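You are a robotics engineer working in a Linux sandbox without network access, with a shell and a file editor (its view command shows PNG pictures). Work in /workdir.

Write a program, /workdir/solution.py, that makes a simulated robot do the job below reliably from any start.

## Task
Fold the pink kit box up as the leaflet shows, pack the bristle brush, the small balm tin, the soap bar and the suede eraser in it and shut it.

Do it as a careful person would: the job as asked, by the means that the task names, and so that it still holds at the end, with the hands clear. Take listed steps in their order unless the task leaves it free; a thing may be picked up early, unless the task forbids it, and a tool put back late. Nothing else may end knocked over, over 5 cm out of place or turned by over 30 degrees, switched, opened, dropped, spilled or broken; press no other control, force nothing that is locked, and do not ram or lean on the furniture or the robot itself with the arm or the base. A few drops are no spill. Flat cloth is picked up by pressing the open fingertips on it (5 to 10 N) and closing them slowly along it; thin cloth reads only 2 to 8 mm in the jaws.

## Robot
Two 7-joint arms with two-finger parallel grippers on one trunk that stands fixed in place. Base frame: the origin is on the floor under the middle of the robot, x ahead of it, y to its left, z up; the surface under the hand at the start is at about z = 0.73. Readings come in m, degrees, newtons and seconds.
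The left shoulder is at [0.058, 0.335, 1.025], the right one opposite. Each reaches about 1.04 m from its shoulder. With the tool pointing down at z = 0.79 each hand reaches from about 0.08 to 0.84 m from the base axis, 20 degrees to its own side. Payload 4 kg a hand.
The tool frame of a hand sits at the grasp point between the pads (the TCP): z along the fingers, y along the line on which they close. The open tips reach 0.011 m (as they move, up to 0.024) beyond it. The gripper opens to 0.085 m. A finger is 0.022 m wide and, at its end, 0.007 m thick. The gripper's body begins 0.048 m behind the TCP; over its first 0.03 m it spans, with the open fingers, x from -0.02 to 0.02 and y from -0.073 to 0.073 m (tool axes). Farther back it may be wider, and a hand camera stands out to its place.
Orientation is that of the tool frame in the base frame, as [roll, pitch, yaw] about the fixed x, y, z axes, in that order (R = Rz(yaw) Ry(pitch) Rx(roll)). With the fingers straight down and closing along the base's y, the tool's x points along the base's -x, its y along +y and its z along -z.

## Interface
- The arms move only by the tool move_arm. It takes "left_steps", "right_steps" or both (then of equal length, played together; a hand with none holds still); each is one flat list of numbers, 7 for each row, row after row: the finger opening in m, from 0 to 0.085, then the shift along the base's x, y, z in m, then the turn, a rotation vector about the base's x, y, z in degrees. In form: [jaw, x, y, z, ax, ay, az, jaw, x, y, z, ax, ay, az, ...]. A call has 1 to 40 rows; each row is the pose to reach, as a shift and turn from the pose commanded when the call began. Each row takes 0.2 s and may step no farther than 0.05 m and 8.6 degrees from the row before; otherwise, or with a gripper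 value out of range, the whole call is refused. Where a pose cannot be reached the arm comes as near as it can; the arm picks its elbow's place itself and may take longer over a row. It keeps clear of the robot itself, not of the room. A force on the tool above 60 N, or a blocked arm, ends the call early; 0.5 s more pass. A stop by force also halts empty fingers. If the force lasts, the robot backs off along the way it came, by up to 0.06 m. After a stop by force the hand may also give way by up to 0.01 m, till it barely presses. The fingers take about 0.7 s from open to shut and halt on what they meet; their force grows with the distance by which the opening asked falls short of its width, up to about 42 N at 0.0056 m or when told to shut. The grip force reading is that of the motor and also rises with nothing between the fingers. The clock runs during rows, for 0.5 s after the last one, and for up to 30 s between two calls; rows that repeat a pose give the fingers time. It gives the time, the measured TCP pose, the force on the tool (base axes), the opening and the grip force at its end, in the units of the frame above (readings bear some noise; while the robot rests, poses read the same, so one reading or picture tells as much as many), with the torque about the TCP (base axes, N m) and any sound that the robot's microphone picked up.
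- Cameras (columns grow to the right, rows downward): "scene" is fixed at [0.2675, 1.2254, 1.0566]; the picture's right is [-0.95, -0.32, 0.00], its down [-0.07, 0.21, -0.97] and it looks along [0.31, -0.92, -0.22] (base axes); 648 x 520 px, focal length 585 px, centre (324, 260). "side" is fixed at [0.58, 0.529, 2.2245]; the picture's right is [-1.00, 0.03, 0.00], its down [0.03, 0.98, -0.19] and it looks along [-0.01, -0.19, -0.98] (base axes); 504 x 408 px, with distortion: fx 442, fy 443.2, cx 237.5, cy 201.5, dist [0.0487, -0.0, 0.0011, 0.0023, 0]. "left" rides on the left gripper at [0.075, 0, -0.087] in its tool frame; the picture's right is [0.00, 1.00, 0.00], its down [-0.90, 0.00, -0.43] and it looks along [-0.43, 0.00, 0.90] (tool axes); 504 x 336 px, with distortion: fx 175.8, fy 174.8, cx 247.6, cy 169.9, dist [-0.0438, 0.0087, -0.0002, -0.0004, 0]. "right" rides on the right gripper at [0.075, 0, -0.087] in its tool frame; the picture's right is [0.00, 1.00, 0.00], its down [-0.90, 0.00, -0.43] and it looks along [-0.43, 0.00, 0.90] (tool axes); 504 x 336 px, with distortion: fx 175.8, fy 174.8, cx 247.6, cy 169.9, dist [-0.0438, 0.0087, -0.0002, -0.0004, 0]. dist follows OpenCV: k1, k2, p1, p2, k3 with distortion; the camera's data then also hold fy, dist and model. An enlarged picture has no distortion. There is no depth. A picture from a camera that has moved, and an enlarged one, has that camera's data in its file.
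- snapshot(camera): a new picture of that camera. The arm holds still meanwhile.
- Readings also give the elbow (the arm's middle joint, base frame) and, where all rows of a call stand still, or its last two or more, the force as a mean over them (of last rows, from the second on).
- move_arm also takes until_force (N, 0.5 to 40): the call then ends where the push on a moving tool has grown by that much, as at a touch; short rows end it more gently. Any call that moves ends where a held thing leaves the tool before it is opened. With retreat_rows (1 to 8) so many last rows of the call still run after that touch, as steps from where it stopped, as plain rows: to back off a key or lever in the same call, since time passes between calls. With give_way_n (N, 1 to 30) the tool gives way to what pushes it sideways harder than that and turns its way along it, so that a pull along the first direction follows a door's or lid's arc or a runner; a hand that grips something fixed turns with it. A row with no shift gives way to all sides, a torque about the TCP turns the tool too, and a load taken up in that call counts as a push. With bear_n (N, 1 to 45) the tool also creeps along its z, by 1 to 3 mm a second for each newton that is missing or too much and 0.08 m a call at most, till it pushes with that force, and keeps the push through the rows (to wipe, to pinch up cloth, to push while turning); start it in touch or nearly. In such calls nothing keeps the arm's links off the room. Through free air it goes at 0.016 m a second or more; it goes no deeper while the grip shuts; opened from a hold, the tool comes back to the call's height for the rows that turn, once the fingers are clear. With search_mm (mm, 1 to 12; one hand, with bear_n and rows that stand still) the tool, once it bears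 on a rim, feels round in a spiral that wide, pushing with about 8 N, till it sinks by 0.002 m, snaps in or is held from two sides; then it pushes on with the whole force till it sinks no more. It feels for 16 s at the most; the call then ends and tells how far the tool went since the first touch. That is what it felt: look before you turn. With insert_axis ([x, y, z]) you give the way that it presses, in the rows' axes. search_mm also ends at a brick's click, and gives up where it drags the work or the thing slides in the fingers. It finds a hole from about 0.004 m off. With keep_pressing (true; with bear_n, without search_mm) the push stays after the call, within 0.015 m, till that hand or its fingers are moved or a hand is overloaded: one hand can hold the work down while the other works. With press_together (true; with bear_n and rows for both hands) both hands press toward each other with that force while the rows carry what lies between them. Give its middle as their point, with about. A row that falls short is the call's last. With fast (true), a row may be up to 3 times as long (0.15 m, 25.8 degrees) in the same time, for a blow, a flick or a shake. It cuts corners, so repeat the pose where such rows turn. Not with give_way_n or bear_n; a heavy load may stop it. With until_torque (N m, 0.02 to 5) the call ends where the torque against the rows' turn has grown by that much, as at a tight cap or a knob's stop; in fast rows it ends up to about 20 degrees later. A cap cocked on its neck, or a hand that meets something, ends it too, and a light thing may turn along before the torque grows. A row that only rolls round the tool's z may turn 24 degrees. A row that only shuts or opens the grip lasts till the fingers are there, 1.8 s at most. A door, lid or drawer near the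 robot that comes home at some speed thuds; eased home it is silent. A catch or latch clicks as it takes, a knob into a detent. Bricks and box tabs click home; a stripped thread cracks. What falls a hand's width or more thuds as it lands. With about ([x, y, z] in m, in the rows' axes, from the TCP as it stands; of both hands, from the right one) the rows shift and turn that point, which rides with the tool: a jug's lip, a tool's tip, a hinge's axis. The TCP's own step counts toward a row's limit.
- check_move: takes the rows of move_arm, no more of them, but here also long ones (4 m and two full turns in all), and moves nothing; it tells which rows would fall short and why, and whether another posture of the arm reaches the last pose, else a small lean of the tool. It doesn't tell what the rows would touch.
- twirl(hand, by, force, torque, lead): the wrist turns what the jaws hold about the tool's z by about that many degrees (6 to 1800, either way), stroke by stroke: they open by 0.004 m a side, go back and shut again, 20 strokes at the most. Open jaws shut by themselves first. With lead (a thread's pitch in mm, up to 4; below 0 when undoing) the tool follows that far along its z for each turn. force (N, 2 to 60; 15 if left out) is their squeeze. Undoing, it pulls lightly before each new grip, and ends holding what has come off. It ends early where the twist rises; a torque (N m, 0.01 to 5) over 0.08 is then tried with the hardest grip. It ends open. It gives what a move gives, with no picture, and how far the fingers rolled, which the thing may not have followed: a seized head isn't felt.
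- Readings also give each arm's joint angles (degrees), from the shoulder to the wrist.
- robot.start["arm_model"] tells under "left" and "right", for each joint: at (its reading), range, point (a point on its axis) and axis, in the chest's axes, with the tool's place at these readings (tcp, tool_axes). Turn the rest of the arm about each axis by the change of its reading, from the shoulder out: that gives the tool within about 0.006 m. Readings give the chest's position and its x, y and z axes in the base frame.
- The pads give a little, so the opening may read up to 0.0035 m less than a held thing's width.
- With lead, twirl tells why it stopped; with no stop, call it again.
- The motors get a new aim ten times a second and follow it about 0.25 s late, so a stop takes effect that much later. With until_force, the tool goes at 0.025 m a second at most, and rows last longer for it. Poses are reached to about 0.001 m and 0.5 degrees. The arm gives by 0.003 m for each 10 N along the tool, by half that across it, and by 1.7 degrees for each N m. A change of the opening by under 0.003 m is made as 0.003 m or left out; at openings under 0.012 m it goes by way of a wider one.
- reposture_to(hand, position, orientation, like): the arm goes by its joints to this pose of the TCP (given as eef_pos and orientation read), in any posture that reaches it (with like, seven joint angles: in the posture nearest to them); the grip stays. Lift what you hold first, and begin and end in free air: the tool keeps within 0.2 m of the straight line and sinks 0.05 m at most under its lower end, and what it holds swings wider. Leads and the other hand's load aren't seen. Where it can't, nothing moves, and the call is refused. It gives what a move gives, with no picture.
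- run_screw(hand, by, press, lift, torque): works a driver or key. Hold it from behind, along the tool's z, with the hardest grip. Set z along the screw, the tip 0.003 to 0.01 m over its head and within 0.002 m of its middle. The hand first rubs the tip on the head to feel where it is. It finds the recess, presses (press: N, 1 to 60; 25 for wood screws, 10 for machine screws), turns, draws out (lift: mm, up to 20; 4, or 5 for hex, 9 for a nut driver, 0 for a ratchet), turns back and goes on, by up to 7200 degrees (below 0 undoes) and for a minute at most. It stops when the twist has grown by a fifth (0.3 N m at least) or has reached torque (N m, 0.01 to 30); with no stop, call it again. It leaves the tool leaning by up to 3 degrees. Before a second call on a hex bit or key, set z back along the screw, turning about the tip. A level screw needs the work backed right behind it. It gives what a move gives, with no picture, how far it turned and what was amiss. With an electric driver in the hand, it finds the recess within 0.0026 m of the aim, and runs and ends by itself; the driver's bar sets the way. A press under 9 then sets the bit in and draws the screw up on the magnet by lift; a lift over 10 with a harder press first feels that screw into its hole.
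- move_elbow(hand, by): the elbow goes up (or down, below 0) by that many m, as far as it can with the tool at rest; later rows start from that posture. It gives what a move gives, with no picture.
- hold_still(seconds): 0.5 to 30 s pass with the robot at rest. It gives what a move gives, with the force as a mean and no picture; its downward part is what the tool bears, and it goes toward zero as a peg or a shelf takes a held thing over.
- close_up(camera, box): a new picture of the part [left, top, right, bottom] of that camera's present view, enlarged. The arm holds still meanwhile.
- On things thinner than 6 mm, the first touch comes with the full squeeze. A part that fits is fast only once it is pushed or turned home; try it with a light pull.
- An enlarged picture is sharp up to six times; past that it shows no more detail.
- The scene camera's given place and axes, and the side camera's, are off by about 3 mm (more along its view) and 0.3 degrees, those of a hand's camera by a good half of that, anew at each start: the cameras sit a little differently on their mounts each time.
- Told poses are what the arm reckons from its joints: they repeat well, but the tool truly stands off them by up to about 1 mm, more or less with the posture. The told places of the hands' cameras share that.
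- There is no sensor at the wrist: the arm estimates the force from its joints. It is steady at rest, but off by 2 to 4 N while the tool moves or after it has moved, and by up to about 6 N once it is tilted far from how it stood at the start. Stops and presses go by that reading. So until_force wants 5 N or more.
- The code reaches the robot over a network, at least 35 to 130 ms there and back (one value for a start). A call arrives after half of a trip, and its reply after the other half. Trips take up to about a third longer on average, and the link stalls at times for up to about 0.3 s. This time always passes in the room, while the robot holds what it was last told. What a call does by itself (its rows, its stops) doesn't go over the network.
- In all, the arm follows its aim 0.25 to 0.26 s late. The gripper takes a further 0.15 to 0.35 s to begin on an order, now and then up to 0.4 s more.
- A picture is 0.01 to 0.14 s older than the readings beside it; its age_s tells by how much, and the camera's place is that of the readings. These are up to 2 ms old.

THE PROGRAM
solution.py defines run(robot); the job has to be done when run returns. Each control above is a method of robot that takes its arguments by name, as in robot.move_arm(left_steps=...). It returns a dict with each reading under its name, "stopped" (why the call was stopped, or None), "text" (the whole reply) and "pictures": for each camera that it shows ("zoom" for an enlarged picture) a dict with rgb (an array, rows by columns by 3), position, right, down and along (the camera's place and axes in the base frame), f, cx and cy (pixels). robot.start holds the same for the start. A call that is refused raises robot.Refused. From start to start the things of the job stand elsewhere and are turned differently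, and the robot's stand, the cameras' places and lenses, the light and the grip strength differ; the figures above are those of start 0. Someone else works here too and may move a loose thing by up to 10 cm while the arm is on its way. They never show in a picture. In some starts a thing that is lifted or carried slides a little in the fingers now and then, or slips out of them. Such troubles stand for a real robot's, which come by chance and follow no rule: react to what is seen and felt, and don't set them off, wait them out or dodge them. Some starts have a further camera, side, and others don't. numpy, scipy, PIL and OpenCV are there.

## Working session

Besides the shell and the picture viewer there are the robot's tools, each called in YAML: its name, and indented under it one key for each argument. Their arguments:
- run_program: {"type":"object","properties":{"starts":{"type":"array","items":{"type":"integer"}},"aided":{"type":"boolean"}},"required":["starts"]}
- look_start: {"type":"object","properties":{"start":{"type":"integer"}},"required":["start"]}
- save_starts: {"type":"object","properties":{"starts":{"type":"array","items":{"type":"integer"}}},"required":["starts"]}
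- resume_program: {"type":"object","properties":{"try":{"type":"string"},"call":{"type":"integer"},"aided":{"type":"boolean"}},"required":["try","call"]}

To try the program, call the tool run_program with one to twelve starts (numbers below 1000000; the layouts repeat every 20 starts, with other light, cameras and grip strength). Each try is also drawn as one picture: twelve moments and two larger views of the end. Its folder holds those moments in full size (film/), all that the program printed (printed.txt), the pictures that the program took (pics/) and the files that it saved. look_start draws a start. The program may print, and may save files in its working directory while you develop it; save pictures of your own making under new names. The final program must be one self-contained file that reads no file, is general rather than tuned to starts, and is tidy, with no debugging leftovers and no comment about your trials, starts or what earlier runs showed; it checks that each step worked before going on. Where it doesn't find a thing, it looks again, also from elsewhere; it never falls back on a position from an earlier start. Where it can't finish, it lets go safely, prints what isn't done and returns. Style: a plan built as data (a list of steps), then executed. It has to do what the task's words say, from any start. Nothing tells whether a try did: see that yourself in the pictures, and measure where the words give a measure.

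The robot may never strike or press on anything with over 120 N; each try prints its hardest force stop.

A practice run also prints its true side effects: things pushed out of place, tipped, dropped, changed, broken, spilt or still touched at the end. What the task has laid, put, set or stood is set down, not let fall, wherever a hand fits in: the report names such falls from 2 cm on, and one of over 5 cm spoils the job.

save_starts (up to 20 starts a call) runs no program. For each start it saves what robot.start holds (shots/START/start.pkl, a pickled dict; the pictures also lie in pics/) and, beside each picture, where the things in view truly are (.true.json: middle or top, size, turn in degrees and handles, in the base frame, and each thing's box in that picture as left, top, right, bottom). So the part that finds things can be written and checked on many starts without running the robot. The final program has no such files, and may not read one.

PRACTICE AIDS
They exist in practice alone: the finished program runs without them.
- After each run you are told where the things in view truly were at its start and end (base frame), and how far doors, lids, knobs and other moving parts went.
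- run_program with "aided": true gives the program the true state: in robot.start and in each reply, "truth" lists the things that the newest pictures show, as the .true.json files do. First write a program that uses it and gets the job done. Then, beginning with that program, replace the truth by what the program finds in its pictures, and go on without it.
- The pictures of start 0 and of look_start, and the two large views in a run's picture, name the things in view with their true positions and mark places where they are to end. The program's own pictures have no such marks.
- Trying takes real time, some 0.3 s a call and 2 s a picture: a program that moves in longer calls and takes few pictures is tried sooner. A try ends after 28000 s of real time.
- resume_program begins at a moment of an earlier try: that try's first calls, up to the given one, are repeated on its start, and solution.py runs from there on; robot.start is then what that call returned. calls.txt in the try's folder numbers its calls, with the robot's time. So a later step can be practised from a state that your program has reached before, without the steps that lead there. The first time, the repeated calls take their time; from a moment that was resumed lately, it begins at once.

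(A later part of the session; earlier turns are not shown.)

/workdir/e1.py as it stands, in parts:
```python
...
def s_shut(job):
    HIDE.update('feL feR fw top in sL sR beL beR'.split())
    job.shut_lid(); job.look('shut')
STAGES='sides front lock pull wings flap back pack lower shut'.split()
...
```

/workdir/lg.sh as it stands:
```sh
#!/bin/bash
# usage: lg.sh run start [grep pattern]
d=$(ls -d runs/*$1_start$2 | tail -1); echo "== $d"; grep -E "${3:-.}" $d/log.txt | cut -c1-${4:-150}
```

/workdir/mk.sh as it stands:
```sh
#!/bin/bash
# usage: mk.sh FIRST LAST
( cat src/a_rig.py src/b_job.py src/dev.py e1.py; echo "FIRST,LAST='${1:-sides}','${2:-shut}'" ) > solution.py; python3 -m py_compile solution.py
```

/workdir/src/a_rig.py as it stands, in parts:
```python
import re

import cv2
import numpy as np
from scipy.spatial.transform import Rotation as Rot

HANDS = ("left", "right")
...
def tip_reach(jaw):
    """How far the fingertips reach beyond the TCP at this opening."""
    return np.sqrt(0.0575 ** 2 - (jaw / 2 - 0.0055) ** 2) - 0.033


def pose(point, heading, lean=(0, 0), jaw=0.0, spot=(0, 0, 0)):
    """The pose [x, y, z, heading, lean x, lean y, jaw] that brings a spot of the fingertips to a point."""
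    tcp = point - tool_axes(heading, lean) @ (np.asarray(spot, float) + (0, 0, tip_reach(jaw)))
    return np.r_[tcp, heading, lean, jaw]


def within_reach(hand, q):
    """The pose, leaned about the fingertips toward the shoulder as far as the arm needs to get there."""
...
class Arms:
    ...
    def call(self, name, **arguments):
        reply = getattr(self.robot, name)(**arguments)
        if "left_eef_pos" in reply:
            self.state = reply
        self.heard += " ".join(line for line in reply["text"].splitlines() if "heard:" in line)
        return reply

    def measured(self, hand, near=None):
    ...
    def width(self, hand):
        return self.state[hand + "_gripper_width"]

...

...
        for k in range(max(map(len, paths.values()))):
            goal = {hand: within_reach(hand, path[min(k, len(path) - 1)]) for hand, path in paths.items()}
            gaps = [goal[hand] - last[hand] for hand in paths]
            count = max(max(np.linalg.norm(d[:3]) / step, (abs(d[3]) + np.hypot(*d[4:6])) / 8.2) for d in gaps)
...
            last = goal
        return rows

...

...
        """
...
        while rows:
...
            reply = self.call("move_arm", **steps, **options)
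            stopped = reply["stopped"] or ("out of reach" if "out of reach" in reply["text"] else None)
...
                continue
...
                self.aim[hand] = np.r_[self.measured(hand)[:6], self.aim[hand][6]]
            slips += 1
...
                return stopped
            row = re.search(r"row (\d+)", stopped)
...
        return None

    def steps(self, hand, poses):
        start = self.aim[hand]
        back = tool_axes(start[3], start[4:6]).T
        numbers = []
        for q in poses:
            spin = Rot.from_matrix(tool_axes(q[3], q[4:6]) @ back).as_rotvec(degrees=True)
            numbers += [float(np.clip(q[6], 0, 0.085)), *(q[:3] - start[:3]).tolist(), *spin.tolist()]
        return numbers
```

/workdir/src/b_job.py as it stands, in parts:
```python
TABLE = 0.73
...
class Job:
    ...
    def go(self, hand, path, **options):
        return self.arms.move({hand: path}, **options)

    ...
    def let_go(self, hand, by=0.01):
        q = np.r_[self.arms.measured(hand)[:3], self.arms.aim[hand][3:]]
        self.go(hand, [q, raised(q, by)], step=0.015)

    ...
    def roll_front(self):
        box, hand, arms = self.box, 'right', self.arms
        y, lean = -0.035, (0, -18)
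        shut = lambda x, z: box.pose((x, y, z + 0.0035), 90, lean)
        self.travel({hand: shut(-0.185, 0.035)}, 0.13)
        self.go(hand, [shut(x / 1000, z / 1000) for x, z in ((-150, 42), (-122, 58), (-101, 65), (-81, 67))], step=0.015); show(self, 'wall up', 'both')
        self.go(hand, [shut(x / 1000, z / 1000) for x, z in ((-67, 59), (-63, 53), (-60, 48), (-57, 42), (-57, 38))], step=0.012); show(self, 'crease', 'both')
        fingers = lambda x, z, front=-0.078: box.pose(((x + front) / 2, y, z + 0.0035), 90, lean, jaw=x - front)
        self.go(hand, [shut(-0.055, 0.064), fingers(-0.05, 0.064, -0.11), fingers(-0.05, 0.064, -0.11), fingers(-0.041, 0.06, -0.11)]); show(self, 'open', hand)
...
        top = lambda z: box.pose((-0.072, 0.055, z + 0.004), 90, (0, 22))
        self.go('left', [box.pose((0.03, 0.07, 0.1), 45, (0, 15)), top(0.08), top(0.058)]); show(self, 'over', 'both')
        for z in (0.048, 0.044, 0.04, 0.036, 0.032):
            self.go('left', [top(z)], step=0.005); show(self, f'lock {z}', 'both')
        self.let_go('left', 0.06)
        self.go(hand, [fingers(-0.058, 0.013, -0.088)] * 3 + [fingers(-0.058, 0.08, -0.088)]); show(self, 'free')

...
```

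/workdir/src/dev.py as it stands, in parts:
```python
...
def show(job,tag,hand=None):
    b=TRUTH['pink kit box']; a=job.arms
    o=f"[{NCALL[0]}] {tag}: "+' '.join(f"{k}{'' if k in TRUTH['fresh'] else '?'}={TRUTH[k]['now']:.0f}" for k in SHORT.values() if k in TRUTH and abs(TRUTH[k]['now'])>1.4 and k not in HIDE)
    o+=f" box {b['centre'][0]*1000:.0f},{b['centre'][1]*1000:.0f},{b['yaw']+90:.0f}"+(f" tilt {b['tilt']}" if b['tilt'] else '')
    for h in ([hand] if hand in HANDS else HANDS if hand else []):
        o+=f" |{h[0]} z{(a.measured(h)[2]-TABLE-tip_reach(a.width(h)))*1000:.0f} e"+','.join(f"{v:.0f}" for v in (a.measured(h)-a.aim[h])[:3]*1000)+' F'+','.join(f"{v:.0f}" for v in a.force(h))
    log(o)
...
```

```bash
cd /workdir && python3 - <<'E'
s=open('src/a_rig.py').read()
a=s.index("    def move(self, paths"); b=s.index("    def steps(self")
s=s[:a]+'''    def rows(self, paths, step):
        """Poses, row by row, that lead through {hand: [pose, ...]} in steps of at most `step` m."""
        rows, last = [], self.aim
        for k in range(max(map(len, paths.values()))):
            goal = {hand: within_reach(hand, path[min(k, len(path) - 1)]) for hand, path in paths.items()}
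            gaps = [goal[hand] - last[hand] for hand in paths]
            count = max(max(np.linalg.norm(d[:3]) / step, (abs(d[3]) + np.hypot(*d[4:6])) / 8.2) for d in gaps)
            shares = np.linspace(0, 1, max(1, int(np.ceil(count - 1e-6))) + 1)[1:]
            rows += [{hand: last[hand] + share * gap for hand, gap in zip(paths, gaps)} for share in shares]
            last = goal
        return rows

    def move(self, paths, step=0.04, carrying=False, **options):
        """Run {hand: [pose, ...]}. Returns why it ended early, or None.

        Card that slips off the fingers also stops the robot; unless a thing is carried, the move then goes on.
        """
        rows, slips = self.rows(paths, step), 0
        while rows:
            part, rows = rows[:40], rows[40:]
            steps = {hand + "_steps": self.steps(hand, [row[hand] for row in part]) for hand in part[0]}
            reply = self.call("move_arm", **steps, **options)
            stopped = reply["stopped"] or ("out of reach" if "out of reach" in reply["text"] else None)
            before = dict(self.aim)
            self.aim.update(part[-1])
            if not stopped:
                continue
            for hand in HANDS if reply["stopped"] else part[0]:
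                self.aim[hand] = np.r_[self.measured(hand)[:6], self.aim[hand][6]]
            slips += 1
            if carrying or slips > 3 or "left the tool" not in stopped:
                return stopped
            row = re.search(r"row (\\d+)", stopped)
            left = part[min(int(row.group(1)), len(part)) - 1 if row else -1:] + rows
            rows = self.rows({hand: [row.get(hand, before[hand]) for row in left] for hand in HANDS}, step)
        return None

'''+s[b:]
s=s.replace("import numpy as np\nimport cv2\n","import re\n\nimport cv2\nimport numpy as np\n")
open('src/a_rig.py','w').write(s)
s=open('src/b_job.py').read()
a=s.index("        for x, z, f in ((-39, 45, -105)"); b=s.index("        top = lambda z: box.pose((-0.072")
s=s[:a]+'''        roll = lambda *points: self.go(hand, [fingers(x / 1000, z / 1000, f / 1000) for x, z, f in points for _ in range(2)], step=0.012)
        roll((-39, 45, -105), (-38, 42, -78), (-38, 34, -78), (-43, 25, -78)); show(self, 'roll', 'both')
        self.let_go('left', 0.04); show(self, 'ears free', 'both')
        roll((-52, 17, -78)); show(self, 'roll', hand)
        roll((-61, 14, -78)); show(self, 'roll', hand)
        roll((-69, 13, -78), (-69, 13, -78)); show(self, f'roll w={self.arms.width(hand)*1000:.1f} g={self.arms.state["right_grip_force"]}', hand)
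'''+s[b:]
s=s.replace("        hold = arms.aim['left']\n","")
open('src/b_job.py','w').write(s)
s=open('src/dev.py').read()
s=s.replace("""o+=f" |{h[0]} e\"""","""o+=f" |{h[0]} z{(a.measured(h)[2]-TABLE-tip_reach(a.width(h)))*1000:.0f} e\"""")
open('src/dev.py','w').write(s)
E
./mk.sh lock shut
```

```text
(no output)
```

resume_program:
  try: "041_start14"
  call: 86
  aided: true

```text
start 14: the program ran to its end; ended at 194 s after 32 calls; force stops 0; side effects: ck box front is still touched; ck box inner is still touched; picture: runs/043_start14/film.png
truly, at the start (base frame, m): pink kit box middle [0.458, 0.115, 0.731], turned -85.0 degrees; bristle brush middle [0.505, -0.21, 0.749], turned -90.0 degrees; pink kit box inside top [0.459, 0.116, 0.733], turned -85.0 degrees; small balm tin middle [0.43, -0.145, 0.748], turned -90.0 degrees; soap bar middle [0.425, -0.238, 0.748], turned -86.0 degrees; suede eraser middle [0.352, -0.18, 0.747], turned -95.0 degrees; pink kit box right side middle [0.467, 0.0, 0.731], turned to 0.0 degrees (shut 90.0, open 0.0); pink kit box right front ear middle [0.365, -0.009, 0.731], turned to -0.0 degrees (shut 90.0, open 0.0); pink kit box front wall middle [0.357, 0.107, 0.731], turned to -0.0 degrees (shut 90.0, open 0.0); pink kit box right back ear middle [0.568, 0.008, 0.731], turned to 0.0 degrees (shut 90.0, open 0.0); pink kit box back wall middle [0.559, 0.124, 0.731], turned to -0.0 degrees (shut 90.0, open 0.0); pink kit box wall top middle [0.329, 0.105, 0.731], turned to -0.0 degrees (shut 90.0, open 0.0); pink kit box inner wall middle [0.302, 0.102, 0.731], turned to 0.0 degrees (shut 90.0, open 0.0); pink kit box left side middle [0.448, 0.231, 0.731], turned to 0.0 degrees (shut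 90.0, open 0.0); pink kit box left front ear middle [0.346, 0.223, 0.731], turned to -0.0 degrees (shut 90.0, open 0.0); pink kit box left back ear middle [0.548, 0.239, 0.731], turned to 0.0 degrees (shut 90.0, open 0.0)
truly, at the end (base frame, m): pink kit box middle [0.452, 0.002, 0.894], turned 96.0 degrees; bristle brush middle [0.487, -0.208, 0.749], turned -114.0 degrees; pink kit box inside top [0.45, 0.001, 0.895], turned 96.0 degrees; small balm tin middle [0.43, -0.145, 0.748], turned -90.0 degrees; soap bar middle [0.425, -0.238, 0.748], turned -86.0 degrees; suede eraser middle [0.352, -0.18, 0.747], turned -95.0 degrees; pink kit box wall top middle [0.526, -0.013, 0.94], turned to 63.9 degrees (shut 90.0, open 0.0); pink kit box inner wall middle [0.522, -0.003, 0.92], turned to 115.9 degrees (shut 90.0, open 0.0); pink kit box front wall middle [0.529, -0.002, 0.917], turned to 90.3 degrees (shut 90.0, open 0.0); pink kit box right side middle [0.444, 0.074, 0.957], turned to 88.1 degrees (shut 90.0, open 0.0); pink kit box left front ear middle [0.531, -0.058, 0.89], turned to 89.8 degrees (shut 90.0, open 0.0); pink kit box right back ear middle [0.372, 0.042, 0.944], turned to 85.8 degrees (shut 90.0, open 0.0); pink kit box left side middle [0.461, -0.091, 0.875], turned to 88.1 degrees (shut 90.0, open 0.0); pink kit box left back ear middle [0.384, -0.074, 0.887], turned to 87.5 degrees (shut 90.0, open 0.0); pink kit box back wall middle [0.351, -0.007, 0.892], turned to -1.0 degrees (shut 90.0, open 0.0); pink kit box lid middle [0.255, -0.015, 0.888], turned to -1.1 degrees (shut 90.0, open 0.0)
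truly, parts that move: pink kit box right side turns from 90 (shut) to 0 (open) degrees: 0 at the start, 0 to 137.3 on the way, 88.1 at the end; pink kit box right front ear turns from 90 (shut) to 0 (open) degrees: -0 at the start, -4.8 to 171.8 on the way, 89.8 at the end; pink kit box front wall turns from 90 (shut) to 0 (open) degrees: -0 at the start, -0.1 to 90.5 on the way, 90.3 at the end; pink kit box right back ear turns from 90 (shut) to 0 (open) degrees: 0 at the start, -4.8 to 171.9 on the way, 85.8 at the end; pink kit box back wall turns from 90 (shut) to 0 (open) degrees: -0 at the start, -1 to 1.2 on the way, -1 at the end; pink kit box wall top turns from 90 (shut) to 0 (open) degrees: -0 at the start, -0.1 to 80.8 on the way, 63.9 at the end; pink kit box inner wall turns from 90 (shut) to 0 (open) degrees: 0 at the start, 0 to 115.9 on the way, 115.9 at the end; pink kit box left side turns from 90 (shut) to 0 (open) degrees: 0 at the start, 0 to 136.4 on the way, 88.1 at the end
```

```bash
cd /workdir && ./lg.sh "" 14
```

```text
== runs/043_start14
{'left': [0.5, 0.214, 0.966, 94.913, -1.399, 15.136, 0.0], 'right': [0.516, 0.023, 0.965, -84.773, 1.579, -15.119, 0.0]}
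[3] == LOOK resumed t=139.1: sL=70 sR=70 feL=88 feR=89 beL=92 beR=89 fw?=31 in=24 box 463,115,5
[5] around: sL=70 sR=90 feL?=88 feR=89 beL=92 beR=89 fw=31 in=24 box 463,115,5 |r z6 e-0,1,1 F0,0,2
[6] ears: sL=84 sR=84 feL?=88 feR=89 beL=90 beR=88 fw=31 in=24 box 463,117,5 |l z46 e1,0,2 F0,2,3
[10] ears: sL=92 sR=92 feL?=88 feR=89 beL=87 beR=85 fw=31 in=24 box 463,116,5 |l z32 e4,-2,11 F-1,1,19
[11] off: sL=92 sR=92 feL=88 feR=89 beL=86 beR=85 fw?=31 in?=24 box 463,116,5
[13] wall up: sL?=92 sR=92 fw=86 top=6 in=33 box 463,116,5 tilt 1 |l z31 e4,-2,10 F-1,1,17 |r z70 e-0,-1,1 F-3,0,1
[14] crease: sL?=92 sR=92 fw=90 top=67 in=47 box 463,116,5 |l z31 e4,-2,10 F-1,1,17 |r z49 e2,2,9 F-2,0,15
[15] open: sL?=92 sR=92 fw=89 top=49 in=34 box 463,116,5 |r z64 e-0,-0,1 F-1,0,1
[16] roll: sL?=92 sR=92 fw=90 top=67 in=64 box 463,116,5 |l z31 e4,-2,10 F-1,1,17 |r z30 e0,0,2 F-1,1,5
   STOP 17 stopped in row 4 (left hand): the held thing left the tool; the commanded pose is now the measured one
[18] ears free: sL=88 sR=88 fw=90 top=68 in=65 box 463,116,5 |l z69 e0,-0,-0 F0,0,-2 |r z29 e-0,0,2 F-1,1,4
[19] roll: sL=89 sR=89 fw=90 top=76 in=74 box 463,116,5 |r z21 e-1,0,2 F1,1,4
[20] roll: sL=89 sR=89 fw=89 top=81 in=85 box 464,116,5 |r z18 e0,0,2 F-0,1,5
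[21] roll w=14.4 g=16.4: sL=88 sR=88 fw=89 top=73 in=98 box 463,115,5 |r z18 e1,-0,3 F1,2,5
[22] over: sL=88 sR=88 fw=89 top=71 in=103 box 463,115,5 |l z60 e-0,0,0 F1,0,1 |r z18 e0,-0,2 F-1,0,6
[23] lock 0.048: sL=88 sR=88 fw=90 top=71 in=103 box 463,115,5 |l z55 e0,-0,5 F1,2,14 |r z18 e0,-0,2 F-0,0,6
[24] lock 0.044: sL=88 sR=88 fw=90 top=71 in=103 box 463,115,5 |l z55 e0,-0,9 F-1,2,24 |r z18 e0,-0,2 F0,1,6
[25] lock 0.04: sL=88 sR=88 fw=90 top=71 in=104 box 463,115,5 |l z55 e1,-0,13 F-2,3,34 |r z18 e1,-0,2 F0,1,6
[26] lock 0.036: sL=88 sR=88 fw=90 top=70 in=104 box 463,115,5 |l z55 e1,-0,17 F-3,2,41 |r z18 e1,-0,2 F0,1,5
[27] lock 0.032: sL=88 sR=88 fw=90 top=70 in=104 box 463,115,5 |l z55 e1,0,20 F-6,2,51 |r z18 e1,-0,2 F1,1,5
[29] free: sL=87 sR=87 fw=88 top=61 in=87 box 451,112,5 tilt 11
[32] == LOOK locked t=193.4: sL=88 sR=88 feL=90 feR=90 beL=88 beR=86 fw=90 top=64 in=116 box 452,2,186 tilt 26
FAILED lock
```

```bash
cd /workdir && python3 - <<'E'
s=open('src/b_job.py').read()
s=s.replace("roll((-69, 13, -78), (-69, 13, -78)); show","roll((-69, 13, -78), (-72, 13, -75), (-72, 13, -75)); show")
s=s.replace("""            self.go('left', [top(z)], step=0.005); show(self, f'lock {z}', 'both')
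""","""            self.go('left', [top(z)], step=0.005); show(self, f'lock {z}', 'both')
            if 'click' in arms.heard: break
""")
s=s.replace("""        self.go(hand, [fingers(-0.058, 0.013, -0.088)] * 3 + [fingers(-0.058, 0.08, -0.088)]); show(self, 'free')""","""        self.go(hand, [fingers(-0.058, 0.013, -0.088)] * 2 + [fingers(-0.02, 0.03, -0.105)] * 2 + [fingers(-0.02, 0.09, -0.105)]); show(self, 'free')""")
open('src/b_job.py','w').write(s)
E
./mk.sh lock shut
```

```text
(no output)
```

resume_program:
  try: "041_start14"
  call: 86
  aided: true

```text
start 14: the program ran to its end; ended at 194 s after 31 calls; force stops 0; side effects: none; picture: runs/044_start14/film.png
truly, at the start (base frame, m): pink kit box middle [0.458, 0.115, 0.731], turned -85.0 degrees; bristle brush middle [0.505, -0.21, 0.749], turned -90.0 degrees; pink kit box inside top [0.459, 0.116, 0.733], turned -85.0 degrees; small balm tin middle [0.43, -0.145, 0.748], turned -90.0 degrees; soap bar middle [0.425, -0.238, 0.748], turned -86.0 degrees; suede eraser middle [0.352, -0.18, 0.747], turned -95.0 degrees; pink kit box right side middle [0.467, 0.0, 0.731], turned to 0.0 degrees (shut 90.0, open 0.0); pink kit box right front ear middle [0.365, -0.009, 0.731], turned to -0.0 degrees (shut 90.0, open 0.0); pink kit box front wall middle [0.357, 0.107, 0.731], turned to -0.0 degrees (shut 90.0, open 0.0); pink kit box right back ear middle [0.568, 0.008, 0.731], turned to 0.0 degrees (shut 90.0, open 0.0); pink kit box back wall middle [0.559, 0.124, 0.731], turned to -0.0 degrees (shut 90.0, open 0.0); pink kit box wall top middle [0.329, 0.105, 0.731], turned to -0.0 degrees (shut 90.0, open 0.0); pink kit box inner wall middle [0.302, 0.102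, 0.731], turned to 0.0 degrees (shut 90.0, open 0.0); pink kit box left side middle [0.448, 0.231, 0.731], turned to 0.0 degrees (shut 90.0, open 0.0); pink kit box left front ear middle [0.346, 0.223, 0.731], turned to -0.0 degrees (shut 90.0, open 0.0); pink kit box left back ear middle [0.548, 0.239, 0.731], turned to 0.0 degrees (shut 90.0, open 0.0)
truly, at the end (base frame, m): pink kit box middle [0.463, 0.113, 0.732], turned -85.0 degrees; bristle brush middle [0.505, -0.21, 0.749], turned -90.0 degrees; pink kit box inside top [0.465, 0.114, 0.733], turned -85.0 degrees; small balm tin middle [0.43, -0.145, 0.748], turned -90.0 degrees; soap bar middle [0.425, -0.238, 0.748], turned -86.0 degrees; suede eraser middle [0.352, -0.18, 0.747], turned -95.0 degrees; pink kit box left back ear middle [0.531, 0.184, 0.757], turned to 88.9 degrees (shut 90.0, open 0.0); pink kit box right back ear middle [0.544, 0.056, 0.757], turned to 86.3 degrees (shut 90.0, open 0.0); pink kit box left side middle [0.455, 0.205, 0.756], turned to 88.8 degrees (shut 90.0, open 0.0); pink kit box right side middle [0.472, 0.022, 0.756], turned to 88.8 degrees (shut 90.0, open 0.0); pink kit box wall top middle [0.39, 0.107, 0.781], turned to 78.6 degrees (shut 90.0, open 0.0); pink kit box left front ear middle [0.385, 0.169, 0.757], turned to 89.6 degrees (shut 90.0, open 0.0); pink kit box right front ear middle [0.396, 0.044, 0.757], turned to 89.6 degrees (shut 90.0, open 0.0); pink kit box back wall middle [0.564, 0.123, 0.732], turned to -0.0 degrees (shut 90.0, open 0.0); pink kit box inner wall middle [0.394, 0.107, 0.758], turned to 100.4 degrees (shut 90.0, open 0.0); pink kit box front wall middle [0.387, 0.106, 0.756], turned to 89.5 degrees (shut 90.0, open 0.0)
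truly, parts that move: pink kit box right side turns from 90 (shut) to 0 (open) degrees: 0 at the start, 0 to 92 on the way, 88.8 at the end; pink kit box right front ear turns from 90 (shut) to 0 (open) degrees: -0 at the start, -0 to 90.4 on the way, 89.6 at the end; pink kit box front wall turns from 90 (shut) to 0 (open) degrees: -0 at the start, -0 to 90.5 on the way, 89.5 at the end; pink kit box right back ear turns from 90 (shut) to 0 (open) degrees: 0 at the start, 0 to 88.6 on the way, 86.3 at the end; pink kit box back wall turns from 90 (shut) to 0 (open) degrees: -0 at the start, -0 to 0.3 on the way, -0 at the end; pink kit box wall top turns from 90 (shut) to 0 (open) degrees: -0 at the start, -0 to 84.7 on the way, 78.6 at the end; pink kit box inner wall turns from 90 (shut) to 0 (open) degrees: 0 at the start, 0 to 108.6 on the way, 100.4 at the end; pink kit box left side turns from 90 (shut) to 0 (open) degrees: 0 at the start, 0 to 92 on the way, 88.8 at the end
```

```bash
cd /workdir && ./lg.sh "" 14 | tail -n +12
```

```text
   STOP 17 stopped in row 4 (left hand): the held thing left the tool; the commanded pose is now the measured one
[18] ears free: sL=88 sR=88 fw=90 top=69 in=64 box 464,114,5 |l z69 e-0,1,-1 F0,0,-2 |r z29 e-0,0,2 F-0,0,4
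[19] roll: sL=89 sR=89 fw=90 top=80 in=72 box 463,113,5 |r z21 e-0,-0,1 F1,1,4
[20] roll: sL=89 sR=89 fw=89 top=85 in=79 box 463,113,5 |r z17 e-0,0,0 F-1,1,2
[21] roll w=13.3 g=18.5: sL=88 sR=88 fw=90 top=70 in=104 box 462,113,5 |r z17 e-0,0,2 F-1,1,5
[22] over: sL=88 sR=88 fw=90 top=72 in=109 box 463,114,5 |l z60 e0,-0,-0 F2,0,-1 |r z17 e-1,0,2 F-1,1,5
[23] lock 0.048: sL=88 sR=88 fw=90 top=72 in=108 box 463,114,5 |l z55 e0,-1,5 F-0,1,14 |r z17 e-1,0,2 F-1,1,5
[24] lock 0.044: sL=89 sR=89 fw=90 top=75 in=105 box 463,114,5 |l z55 e1,-1,8 F-2,2,22 |r z17 e-1,0,1 F-0,2,4
[25] lock 0.04: sL=89 sR=89 fw=90 top=78 in=103 box 463,114,5 |l z54 e1,-1,12 F-3,2,30 |r z16 e-1,0,1 F0,2,3
   NOTE 26 heard: click, click
[26] lock 0.036: sL=89 sR=89 fw=90 top=80 in=101 box 463,114,5 |l z54 e1,-1,16 F-2,3,40 |r z16 e-0,0,1 F-0,3,2
[28] free: sL=89 sR=89 fw=90 top=79 in=100 box 463,113,5
[31] == LOOK locked t=194.1: sL=89 sR=89 feL=90 feR=90 beL=89 beR=86 fw=90 top=79 in=100 box 463,113,5
FAILED lock
```

```bash
cd /workdir && python3 - <<'E'
s=open('src/b_job.py').read()
a=s.index("        for z in (0.048, 0.044, 0.04, 0.036, 0.032):"); b=s.index("        self.let_go('left', 0.06)")
s=s[:a]+'''        self.go('left', [top(0.042)], step=0.005); show(self, f'lock w={self.arms.width(hand)*1000:.1f}', 'both')
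        self.go(hand, [fingers(-0.062, 0.013, -0.082)] * 3); show(self, 'eased', 'both')
        self.go('left', [top(0.036)], step=0.005); show(self, 'home', 'both')
'''+s[b:]
s=s.replace("[fingers(-0.058, 0.013, -0.088)] * 2 + [fingers(-0.02, 0.03, -0.105)] * 2","[fingers(-0.02, 0.03, -0.105)] * 3")
open('src/b_job.py','w').write(s)
E
./mk.sh lock shut
```

```text
(no output)
```

resume_program:
  try: "041_start14"
  call: 86
  aided: true

```text
start 14: the program ran to its end; ended at 460 s after 173 calls; force stops 0; side effects: none; picture: runs/045_start14/film.png
truly, at the start (base frame, m): pink kit box middle [0.458, 0.115, 0.731], turned -85.0 degrees; bristle brush middle [0.505, -0.21, 0.749], turned -90.0 degrees; pink kit box inside top [0.459, 0.116, 0.733], turned -85.0 degrees; small balm tin middle [0.43, -0.145, 0.748], turned -90.0 degrees; soap bar middle [0.425, -0.238, 0.748], turned -86.0 degrees; suede eraser middle [0.352, -0.18, 0.747], turned -95.0 degrees; pink kit box right side middle [0.467, 0.0, 0.731], turned to 0.0 degrees (shut 90.0, open 0.0); pink kit box right front ear middle [0.365, -0.009, 0.731], turned to -0.0 degrees (shut 90.0, open 0.0); pink kit box front wall middle [0.357, 0.107, 0.731], turned to -0.0 degrees (shut 90.0, open 0.0); pink kit box right back ear middle [0.568, 0.008, 0.731], turned to 0.0 degrees (shut 90.0, open 0.0); pink kit box back wall middle [0.559, 0.124, 0.731], turned to -0.0 degrees (shut 90.0, open 0.0); pink kit box wall top middle [0.329, 0.105, 0.731], turned to -0.0 degrees (shut 90.0, open 0.0); pink kit box inner wall middle [0.302, 0.102, 0.731], turned to 0.0 degrees (shut 90.0, open 0.0); pink kit box left side middle [0.448, 0.231, 0.731], turned to 0.0 degrees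 (shut 90.0, open 0.0); pink kit box left front ear middle [0.346, 0.223, 0.731], turned to -0.0 degrees (shut 90.0, open 0.0); pink kit box left back ear middle [0.548, 0.239, 0.731], turned to 0.0 degrees (shut 90.0, open 0.0)
truly, at the end (base frame, m): pink kit box middle [0.407, 0.111, 0.731], turned -84.0 degrees; pink kit box inside top [0.409, 0.111, 0.733], turned -84.0 degrees; small balm tin middle [0.381, 0.146, 0.742], turned -84.0 degrees; soap bar middle [0.438, 0.073, 0.742], turned -85.0 degrees; suede eraser middle [0.385, 0.07, 0.741], turned -84.0 degrees; pink kit box right lid wing middle [0.419, 0.024, 0.758], turned to 87.8 degrees (shut 90.0, open 0.0); pink kit box left lid wing middle [0.401, 0.198, 0.758], turned to 87.8 degrees (shut 90.0, open 0.0); pink kit box right back ear middle [0.486, 0.054, 0.756], turned to 89.8 degrees (shut 90.0, open 0.0); pink kit box left back ear middle [0.474, 0.182, 0.756], turned to 90.0 degrees (shut 90.0, open 0.0); pink kit box right side middle [0.416, 0.019, 0.756], turned to 89.5 degrees (shut 90.0, open 0.0); pink kit box left side middle [0.398, 0.202, 0.756], turned to 89.5 degrees (shut 90.0, open 0.0); pink kit box lid middle [0.412, 0.111, 0.777], turned to 92.6 degrees (shut 90.0, open 0.0); pink kit box back wall middle [0.483, 0.118, 0.756], turned to 90.0 degrees (shut 90.0, open 0.0); pink kit box wall top middle [0.334, 0.103, 0.781], turned to 87.2 degrees (shut 90.0, open 0.0); pink kit box left front ear middle [0.328, 0.165, 0.756], turned to 89.6 degrees (shut 90.0, open 0.0); pink kit box right front ear middle [0.34, 0.041, 0.756], turned to 89.6 degrees (shut 90.0, open 0.0)
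truly, parts that move: pink kit box right side turns from 90 (shut) to 0 (open) degrees: 0 at the start, 0 to 92 on the way, 89.5 at the end; pink kit box right front ear turns from 90 (shut) to 0 (open) degrees: -0 at the start, -0 to 90 on the way, 89.6 at the end; pink kit box front wall turns from 90 (shut) to 0 (open) degrees: -0 at the start, -0 to 90.5 on the way, 89.4 at the end; pink kit box right back ear turns from 90 (shut) to 0 (open) degrees: 0 at the start, 0 to 172 on the way, 89.8 at the end; pink kit box back wall turns from 90 (shut) to 0 (open) degrees: -0 at the start, -2 to 90.6 on the way, 90 at the end; pink kit box wall top turns from 90 (shut) to 0 (open) degrees: -0 at the start, -0 to 88.7 on the way, 87.2 at the end; pink kit box inner wall turns from 90 (shut) to 0 (open) degrees: 0 at the start, 0 to 108.7 on the way, 92 at the end; pink kit box left side turns from 90 (shut) to 0 (open) degrees: 0 at the start, 0 to 92 on the way, 89.5 at the end
```

```bash
cd /workdir && ./lg.sh "" 14 | tail -n +15
```

```text
[20] roll: sL=89 sR=89 fw=89 top=84 in=80 box 462,116,5 |r z16 e-1,-1,0 F-0,1,2
[21] roll w=11.1 g=15.3: sL=88 sR=88 fw=90 top=70 in=108 box 462,116,5 |r z17 e-1,0,2 F-1,-1,4
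[22] over: sL=88 sR=88 fw=90 top=71 in=109 box 462,117,5 |l z61 e-0,-0,0 F1,-0,0 |r z16 e-1,0,1 F-0,-1,5
[23] lock w=9.6: sL=89 sR=89 fw=90 top=77 in=103 box 462,117,5 |l z54 e0,-0,10 F-1,3,25 |r z16 e-1,0,1 F1,0,3
   NOTE 24 heard: click, click
[24] eased: sL=89 sR=89 fw=90 top=82 in=97 box 462,117,5 |l z54 e1,0,9 F0,2,24 |r z15 e-1,-0,-0 F0,1,0
[25] home: sL=89 sR=89 fw=90 top=88 in=91 box 462,117,5 |l z53 e1,0,15 F-1,2,38 |r z16 e-1,-0,0 F0,1,0
[27] free: sL=89 sR=89 fw=89 top=89 in=90 box 463,117,5
[30] == LOOK locked t=194.5: sL=89 sR=89 feL=90 feR=90 beL=91 beR=88 fw=89 top=89 in=90 box 463,117,5
[32] pulled: beL=91 beR=88 box 410,112,5 |l z22 e0,0,0 F2,-0,-1
[36] == LOOK pulled t=205.6: beL=91 beR=88 box 410,112,5
[45] edge lag=24.5 shift=[-3.4  0.1]: beL=91 beR=88 box 413,112,6 |l z4 e8,6,25 F-0,9,36 |r z-0 e4,-24,1 F-2,-27,9
[46] up: beL=91 beR=88 wR=35 box 413,112,6 |r z23 e4,-20,3 F-2,-26,11
[47] flip: beL=91 beR=88 wR=14 box 413,112,6 |r z18 e-2,0,0 F-1,1,-0
[49] over: beL=91 beR=88 wR=94 box 413,112,6 |r z32 e-2,-3,-2 F-1,-4,1
[50] rest: beL=91 beR=88 wR=46 box 413,112,6 |r z40 e-1,0,-0 F-0,1,0
[52] ear: beL=91 beR=172 bw=-2 wR?=46 box 413,110,6 |r z28 e0,3,0 F3,8,-1
[53] rest: beL=91 beR=93 wR=46 box 413,110,6
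[57] == LOOK wing_right t=235.8: beL=91 beR=93 wR?=46 box 413,110,6
[66] edge lag=21.7 shift=[-0.1  0.1]: beL=91 beR=93 wR=46 box 413,110,6 |l z0 e-3,22,1 F-5,26,4 |r z4 e10,-1,31 F-2,-10,38
[67] up: beL=91 beR=93 wL=35 wR=46 box 414,110,6 |l z23 e-2,18,3 F-7,23,8
[68] flip: beL=91 beR=93 wL=13 wR=46 box 414,110,6 |l z18 e-0,-0,0 F1,2,-2
[70] over: beL=91 beR=93 wL=94 wR=46 box 414,110,6 |l z33 e-1,2,-0 F-2,6,-0
[71] rest: beL=91 beR=93 wL=46 wR=46 box 414,110,6 |l z39 e-0,-1,-0 F-0,0,-0
[73] ear: beL=172 beR=93 bw=-2 lid=2 wL?=46 wR=46 box 414,112,6 |l z28 e2,-3,0 F5,-5,-3
[74] rest: beL=95 beR=93 wL=46 wR=46 box 414,112,6
[78] == LOOK wing_left t=265.3: beL=95 beR=93 wL?=46 wR?=46 box 412,112,6
[86] edge lag=14.6 shift=[-1.   0.1]: beL=95 beR=93 wL=46 wR=46 flap=10 box 414,112,6 |l z8 e14,4,9 F28,1,-2 |r z4 e-1,8,29 F-13,-1,40
[87] up: beL=95 beR=93 wL=46 wR=46 flap=49 box 414,112,7 |l z31 e8,3,11 F15,4,7
[88] flip: beL=95 beR=93 wL=46 wR=46 flap=21 box 414,112,7 |l z18 e-0,-1,0 F1,2,-2
[90] over: beL=95 beR=93 wL=46 wR=46 flap=172 box 414,112,7 |l z7 e1,0,7 F0,3,12
[91] rest: beL=95 beR=93 wL=46 wR=46 flap=91 box 414,112,7 |l z40 e-0,-0,0 F0,1,-1
[95] == LOOK flap t=294.1: beL=95 beR=93 wL?=46 wR?=46 flap?=91 box 414,112,6
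[99] pinch w=0.003: beL?=95 beR=93 wL?=46 wR?=46 flap=90 box 414,112,6 |l z17 e-1,-1,1 F-3,0,-0 |r z7 e3,3,10 F1,2,18
[100] lifted: beL?=95 beR=93 lid=13 wL?=46 wR?=46 flap=89 box 413,112,7 tilt 2 |l z147 e1,0,-1 F4,0,1 |r z6 e3,3,9 F1,1,17
[101] released: beL=95 beR=93 lid?=13 wL?=46 wR?=46 flap=89 box 410,111,7 |l z116 e-1,-0,-1 F0,-0,-3 |r z5 e3,2,8 F2,1,14
[102] behind: beL?=95 beR=93 wL?=46 wR?=46 flap=89 box 410,111,7 |l z6 e-0,-0,-1 F-0,-1,-1
[103] up 22: beL?=95 beR=93 lid=3 wL?=46 wR?=46 flap=89 box 410,111,7 |l z52 e0,0,-1 F4,1,-2
[104] up 40: beL?=95 beR=93 lid=10 wL?=46 wR?=46 flap=89 box 410,111,7 |l z104 e-0,0,-0 F4,1,0
[105] up 90: beL?=95 beR=93 bw=81 lid=10 wL?=46 wR?=46 flap=89 box 410,111,7 |l z173 e-0,-0,-1 F4,2,-1
[106] over: beL?=95 beR=93 bw=91 lid=14 wL?=46 wR?=46 flap=89 box 410,111,7 |l z168 e-0,-0,-1 F3,-0,-1
[107] rest: beL?=95 beR=93 bw?=91 wL?=46 wR?=46 flap=89 box 410,111,7 |l z78 e-0,-0,1 F2,2,-3
[108] free: beL?=95 beR=93 bw?=91 wL?=46 wR?=46 flap=89 box 409,111,7
[111] == LOOK back t=328.6: beL=95 beR=93 bw=34 wL=46 wR=46 flap=89 box 409,111,7
[113] == LOOK goods t=331.8: bw?=34 wL=46 wR=46 flap?=89 box 409,111,7
[115] grip bristle brush w=28.1 g=18.6: bw=34 wL=46 wR=46 flap?=89 box 409,111,7 |r z12 e-1,-0,-1 F-1,1,1
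[117] down: bw=34 wL?=46 wR?=46 flap?=89 box 409,111,7 |r z6 e0,0,0 F0,0,2
[120] grip small balm tin w=50.3 g=19.2: bw=34 wL=46 wR=46 flap?=89 box 409,111,7 |r z13 e0,-1,0 F-0,1,1
[122] down: bw=34 wL?=46 wR?=46 flap?=89 box 409,111,7 |r z7 e0,0,0 F-0,1,2
[125] grip soap bar w=40.0 g=17.2: bw?=34 wL=46 wR=46 flap=89 box 409,111,7 |r z12 e-1,1,-1 F-1,-0,0
[127] down: bw=34 wL?=46 wR?=46 flap?=89 box 409,111,7 |r z6 e0,0,0 F-0,1,1
[130] grip suede eraser w=28.1 g=16.9: bw?=34 wL=46 wR?=46 flap?=89 box 409,111,7 |r z13 e-0,0,-0 F-1,0,1
[132] down: bw=34 wL?=46 wR?=46 flap?=89 box 409,111,7 |r z7 e0,0,0 F0,0,1
[136] == LOOK packed t=384.6: bw=34 wL=46 wR=46 flap=89 box 409,110,6
[140] guide: bw=34 wL?=46 wR?=46 flap?=89 box 409,110,6 |r z53 e2,1,9 F0,-0,15
[142] up: bw?=34 lid=40 wL=46 wR=46 flap=89 box 409,110,6 |l z145 e-0,-0,0 F1,-1,-2 |r z52 e2,1,9 F0,1,14
[143] let go: bw?=34 lid=40 wL=46 wR=46 flap=89 box 409,110,6
[144] right on: bw=91 lid=40 wL=46 wR=46 flap=89 box 407,111,7 |l z145 e-0,-0,0 F2,-0,-1 |r z122 e-0,-0,-0 F0,1,0
[145] left on: bw?=91 lid=40 wL=46 wR=46 flap=89 box 406,110,6 |l z122 e-1,-0,-0 F4,-0,1 |r z122 e-0,-1,-0 F0,1,-1
[146] squeeze: bw?=91 lid=39 wL=80 wR=79 flap=89 box 405,109,6 |l z122 e0,2,-0 F2,8,-0 |r z122 e1,-2,-1 F0,-6,1
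[147] squeeze: bw?=91 lid=39 wL=91 wR=89 flap=89 box 405,110,6 |l z122 e-0,3,-1 F2,9,-1 |r z122 e1,-4,-1 F0,-7,0
   STOP 148 stopped in row 2 (left hand): the held thing left the tool; the commanded pose is now the measured one
[149] lid 48: bw?=91 lid=56 wL=92 wR=90 flap=89 box 405,110,6 |l z107 e1,3,0 F0,9,3 |r z106 e2,-3,-0 F1,-8,0
[150] lid 54: bw?=91 lid=66 wL=94 wR=90 flap=89 box 406,110,6 |l z95 e0,2,0 F4,8,0 |r z95 e1,-3,0 F0,-8,4
[151] ease: bw?=91 lid=65 wL=87 wR=87 flap=89 box 406,110,6 |l z94 e0,-0,-0 F4,-1,-1 |r z94 e0,1,-0 F-1,2,0
[152] lift: bw?=91 lid=65 wL=87 wR=87 flap=89 box 406,110,6 |l z134 e0,-1,0 F2,-1,-2 |r z134 e-0,1,0 F0,2,-1
[155] == LOOK lowered t=427.1: bw=85 lid=65 wL=87 wR=87 flap=89 box 406,110,6
[159] guide: bw?=85 lid=70 wL=87 wR=87 flap=96 box 407,111,6 |r z52 e-0,3,7 F-1,0,15
[161] lid 64: bw=86 lid=70 wL=87 wR=87 flap=94 box 407,111,6 |l z92 e0,-1,-1 F2,1,-1 |r z52 e-0,3,7 F-1,1,14
[162] lid 69: bw=87 lid=72 wL=87 wR=87 flap=102 box 407,111,6 |l z88 e1,-1,2 F0,1,5 |r z52 e-0,3,7 F-1,0,15
[163] lid 74: bw=88 lid=75 wL=87 wR=87 flap=108 box 407,111,6 |l z79 e-0,-1,1 F2,-0,3 |r z52 e-0,3,7 F-1,0,14
[164] lid 79: bw=89 lid=79 wL=87 wR=87 flap=111 box 407,111,6 |l z72 e0,-1,2 F2,1,5 |r z52 e-0,3,7 F-1,1,14
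[165] away: bw=89 lid=80 wL=87 wR=87 flap=96 box 407,111,6
[166] lid 84: bw=90 lid=84 wL=88 wR=88 flap=95 box 407,111,6 |l z62 e-0,-1,0 F2,0,3
[167] lid 88: bw=90 lid=87 wL=88 wR=88 flap=93 box 407,111,6 |l z55 e0,-1,0 F1,1,2
[168] lid 92: bw=90 lid=90 wL=88 wR=88 flap=91 box 407,111,6 |l z50 e0,-1,2 F0,0,6
[169] lid 95: bw=90 lid=93 wL=88 wR=88 flap=91 box 407,111,6 |l z48 e0,-1,4 F-1,1,11
[170] free: bw=90 lid=93 wL=88 wR=88 flap=91 box 407,111,6
[173] == LOOK shut t=459.8: bw=90 lid=93 wL=88 wR=88 flap?=91 box 407,111,6
FAILED shut
```

```bash
cd /workdir && sed -i "s/job.shut_lid(); job.look('shut')/job.shut_lid(); job.look('shut'); return A('lid')>85/" e1.py && ./mk.sh sides shut && cp src/b_job.py src/b_job_045.py
```

```text
(no output)
```

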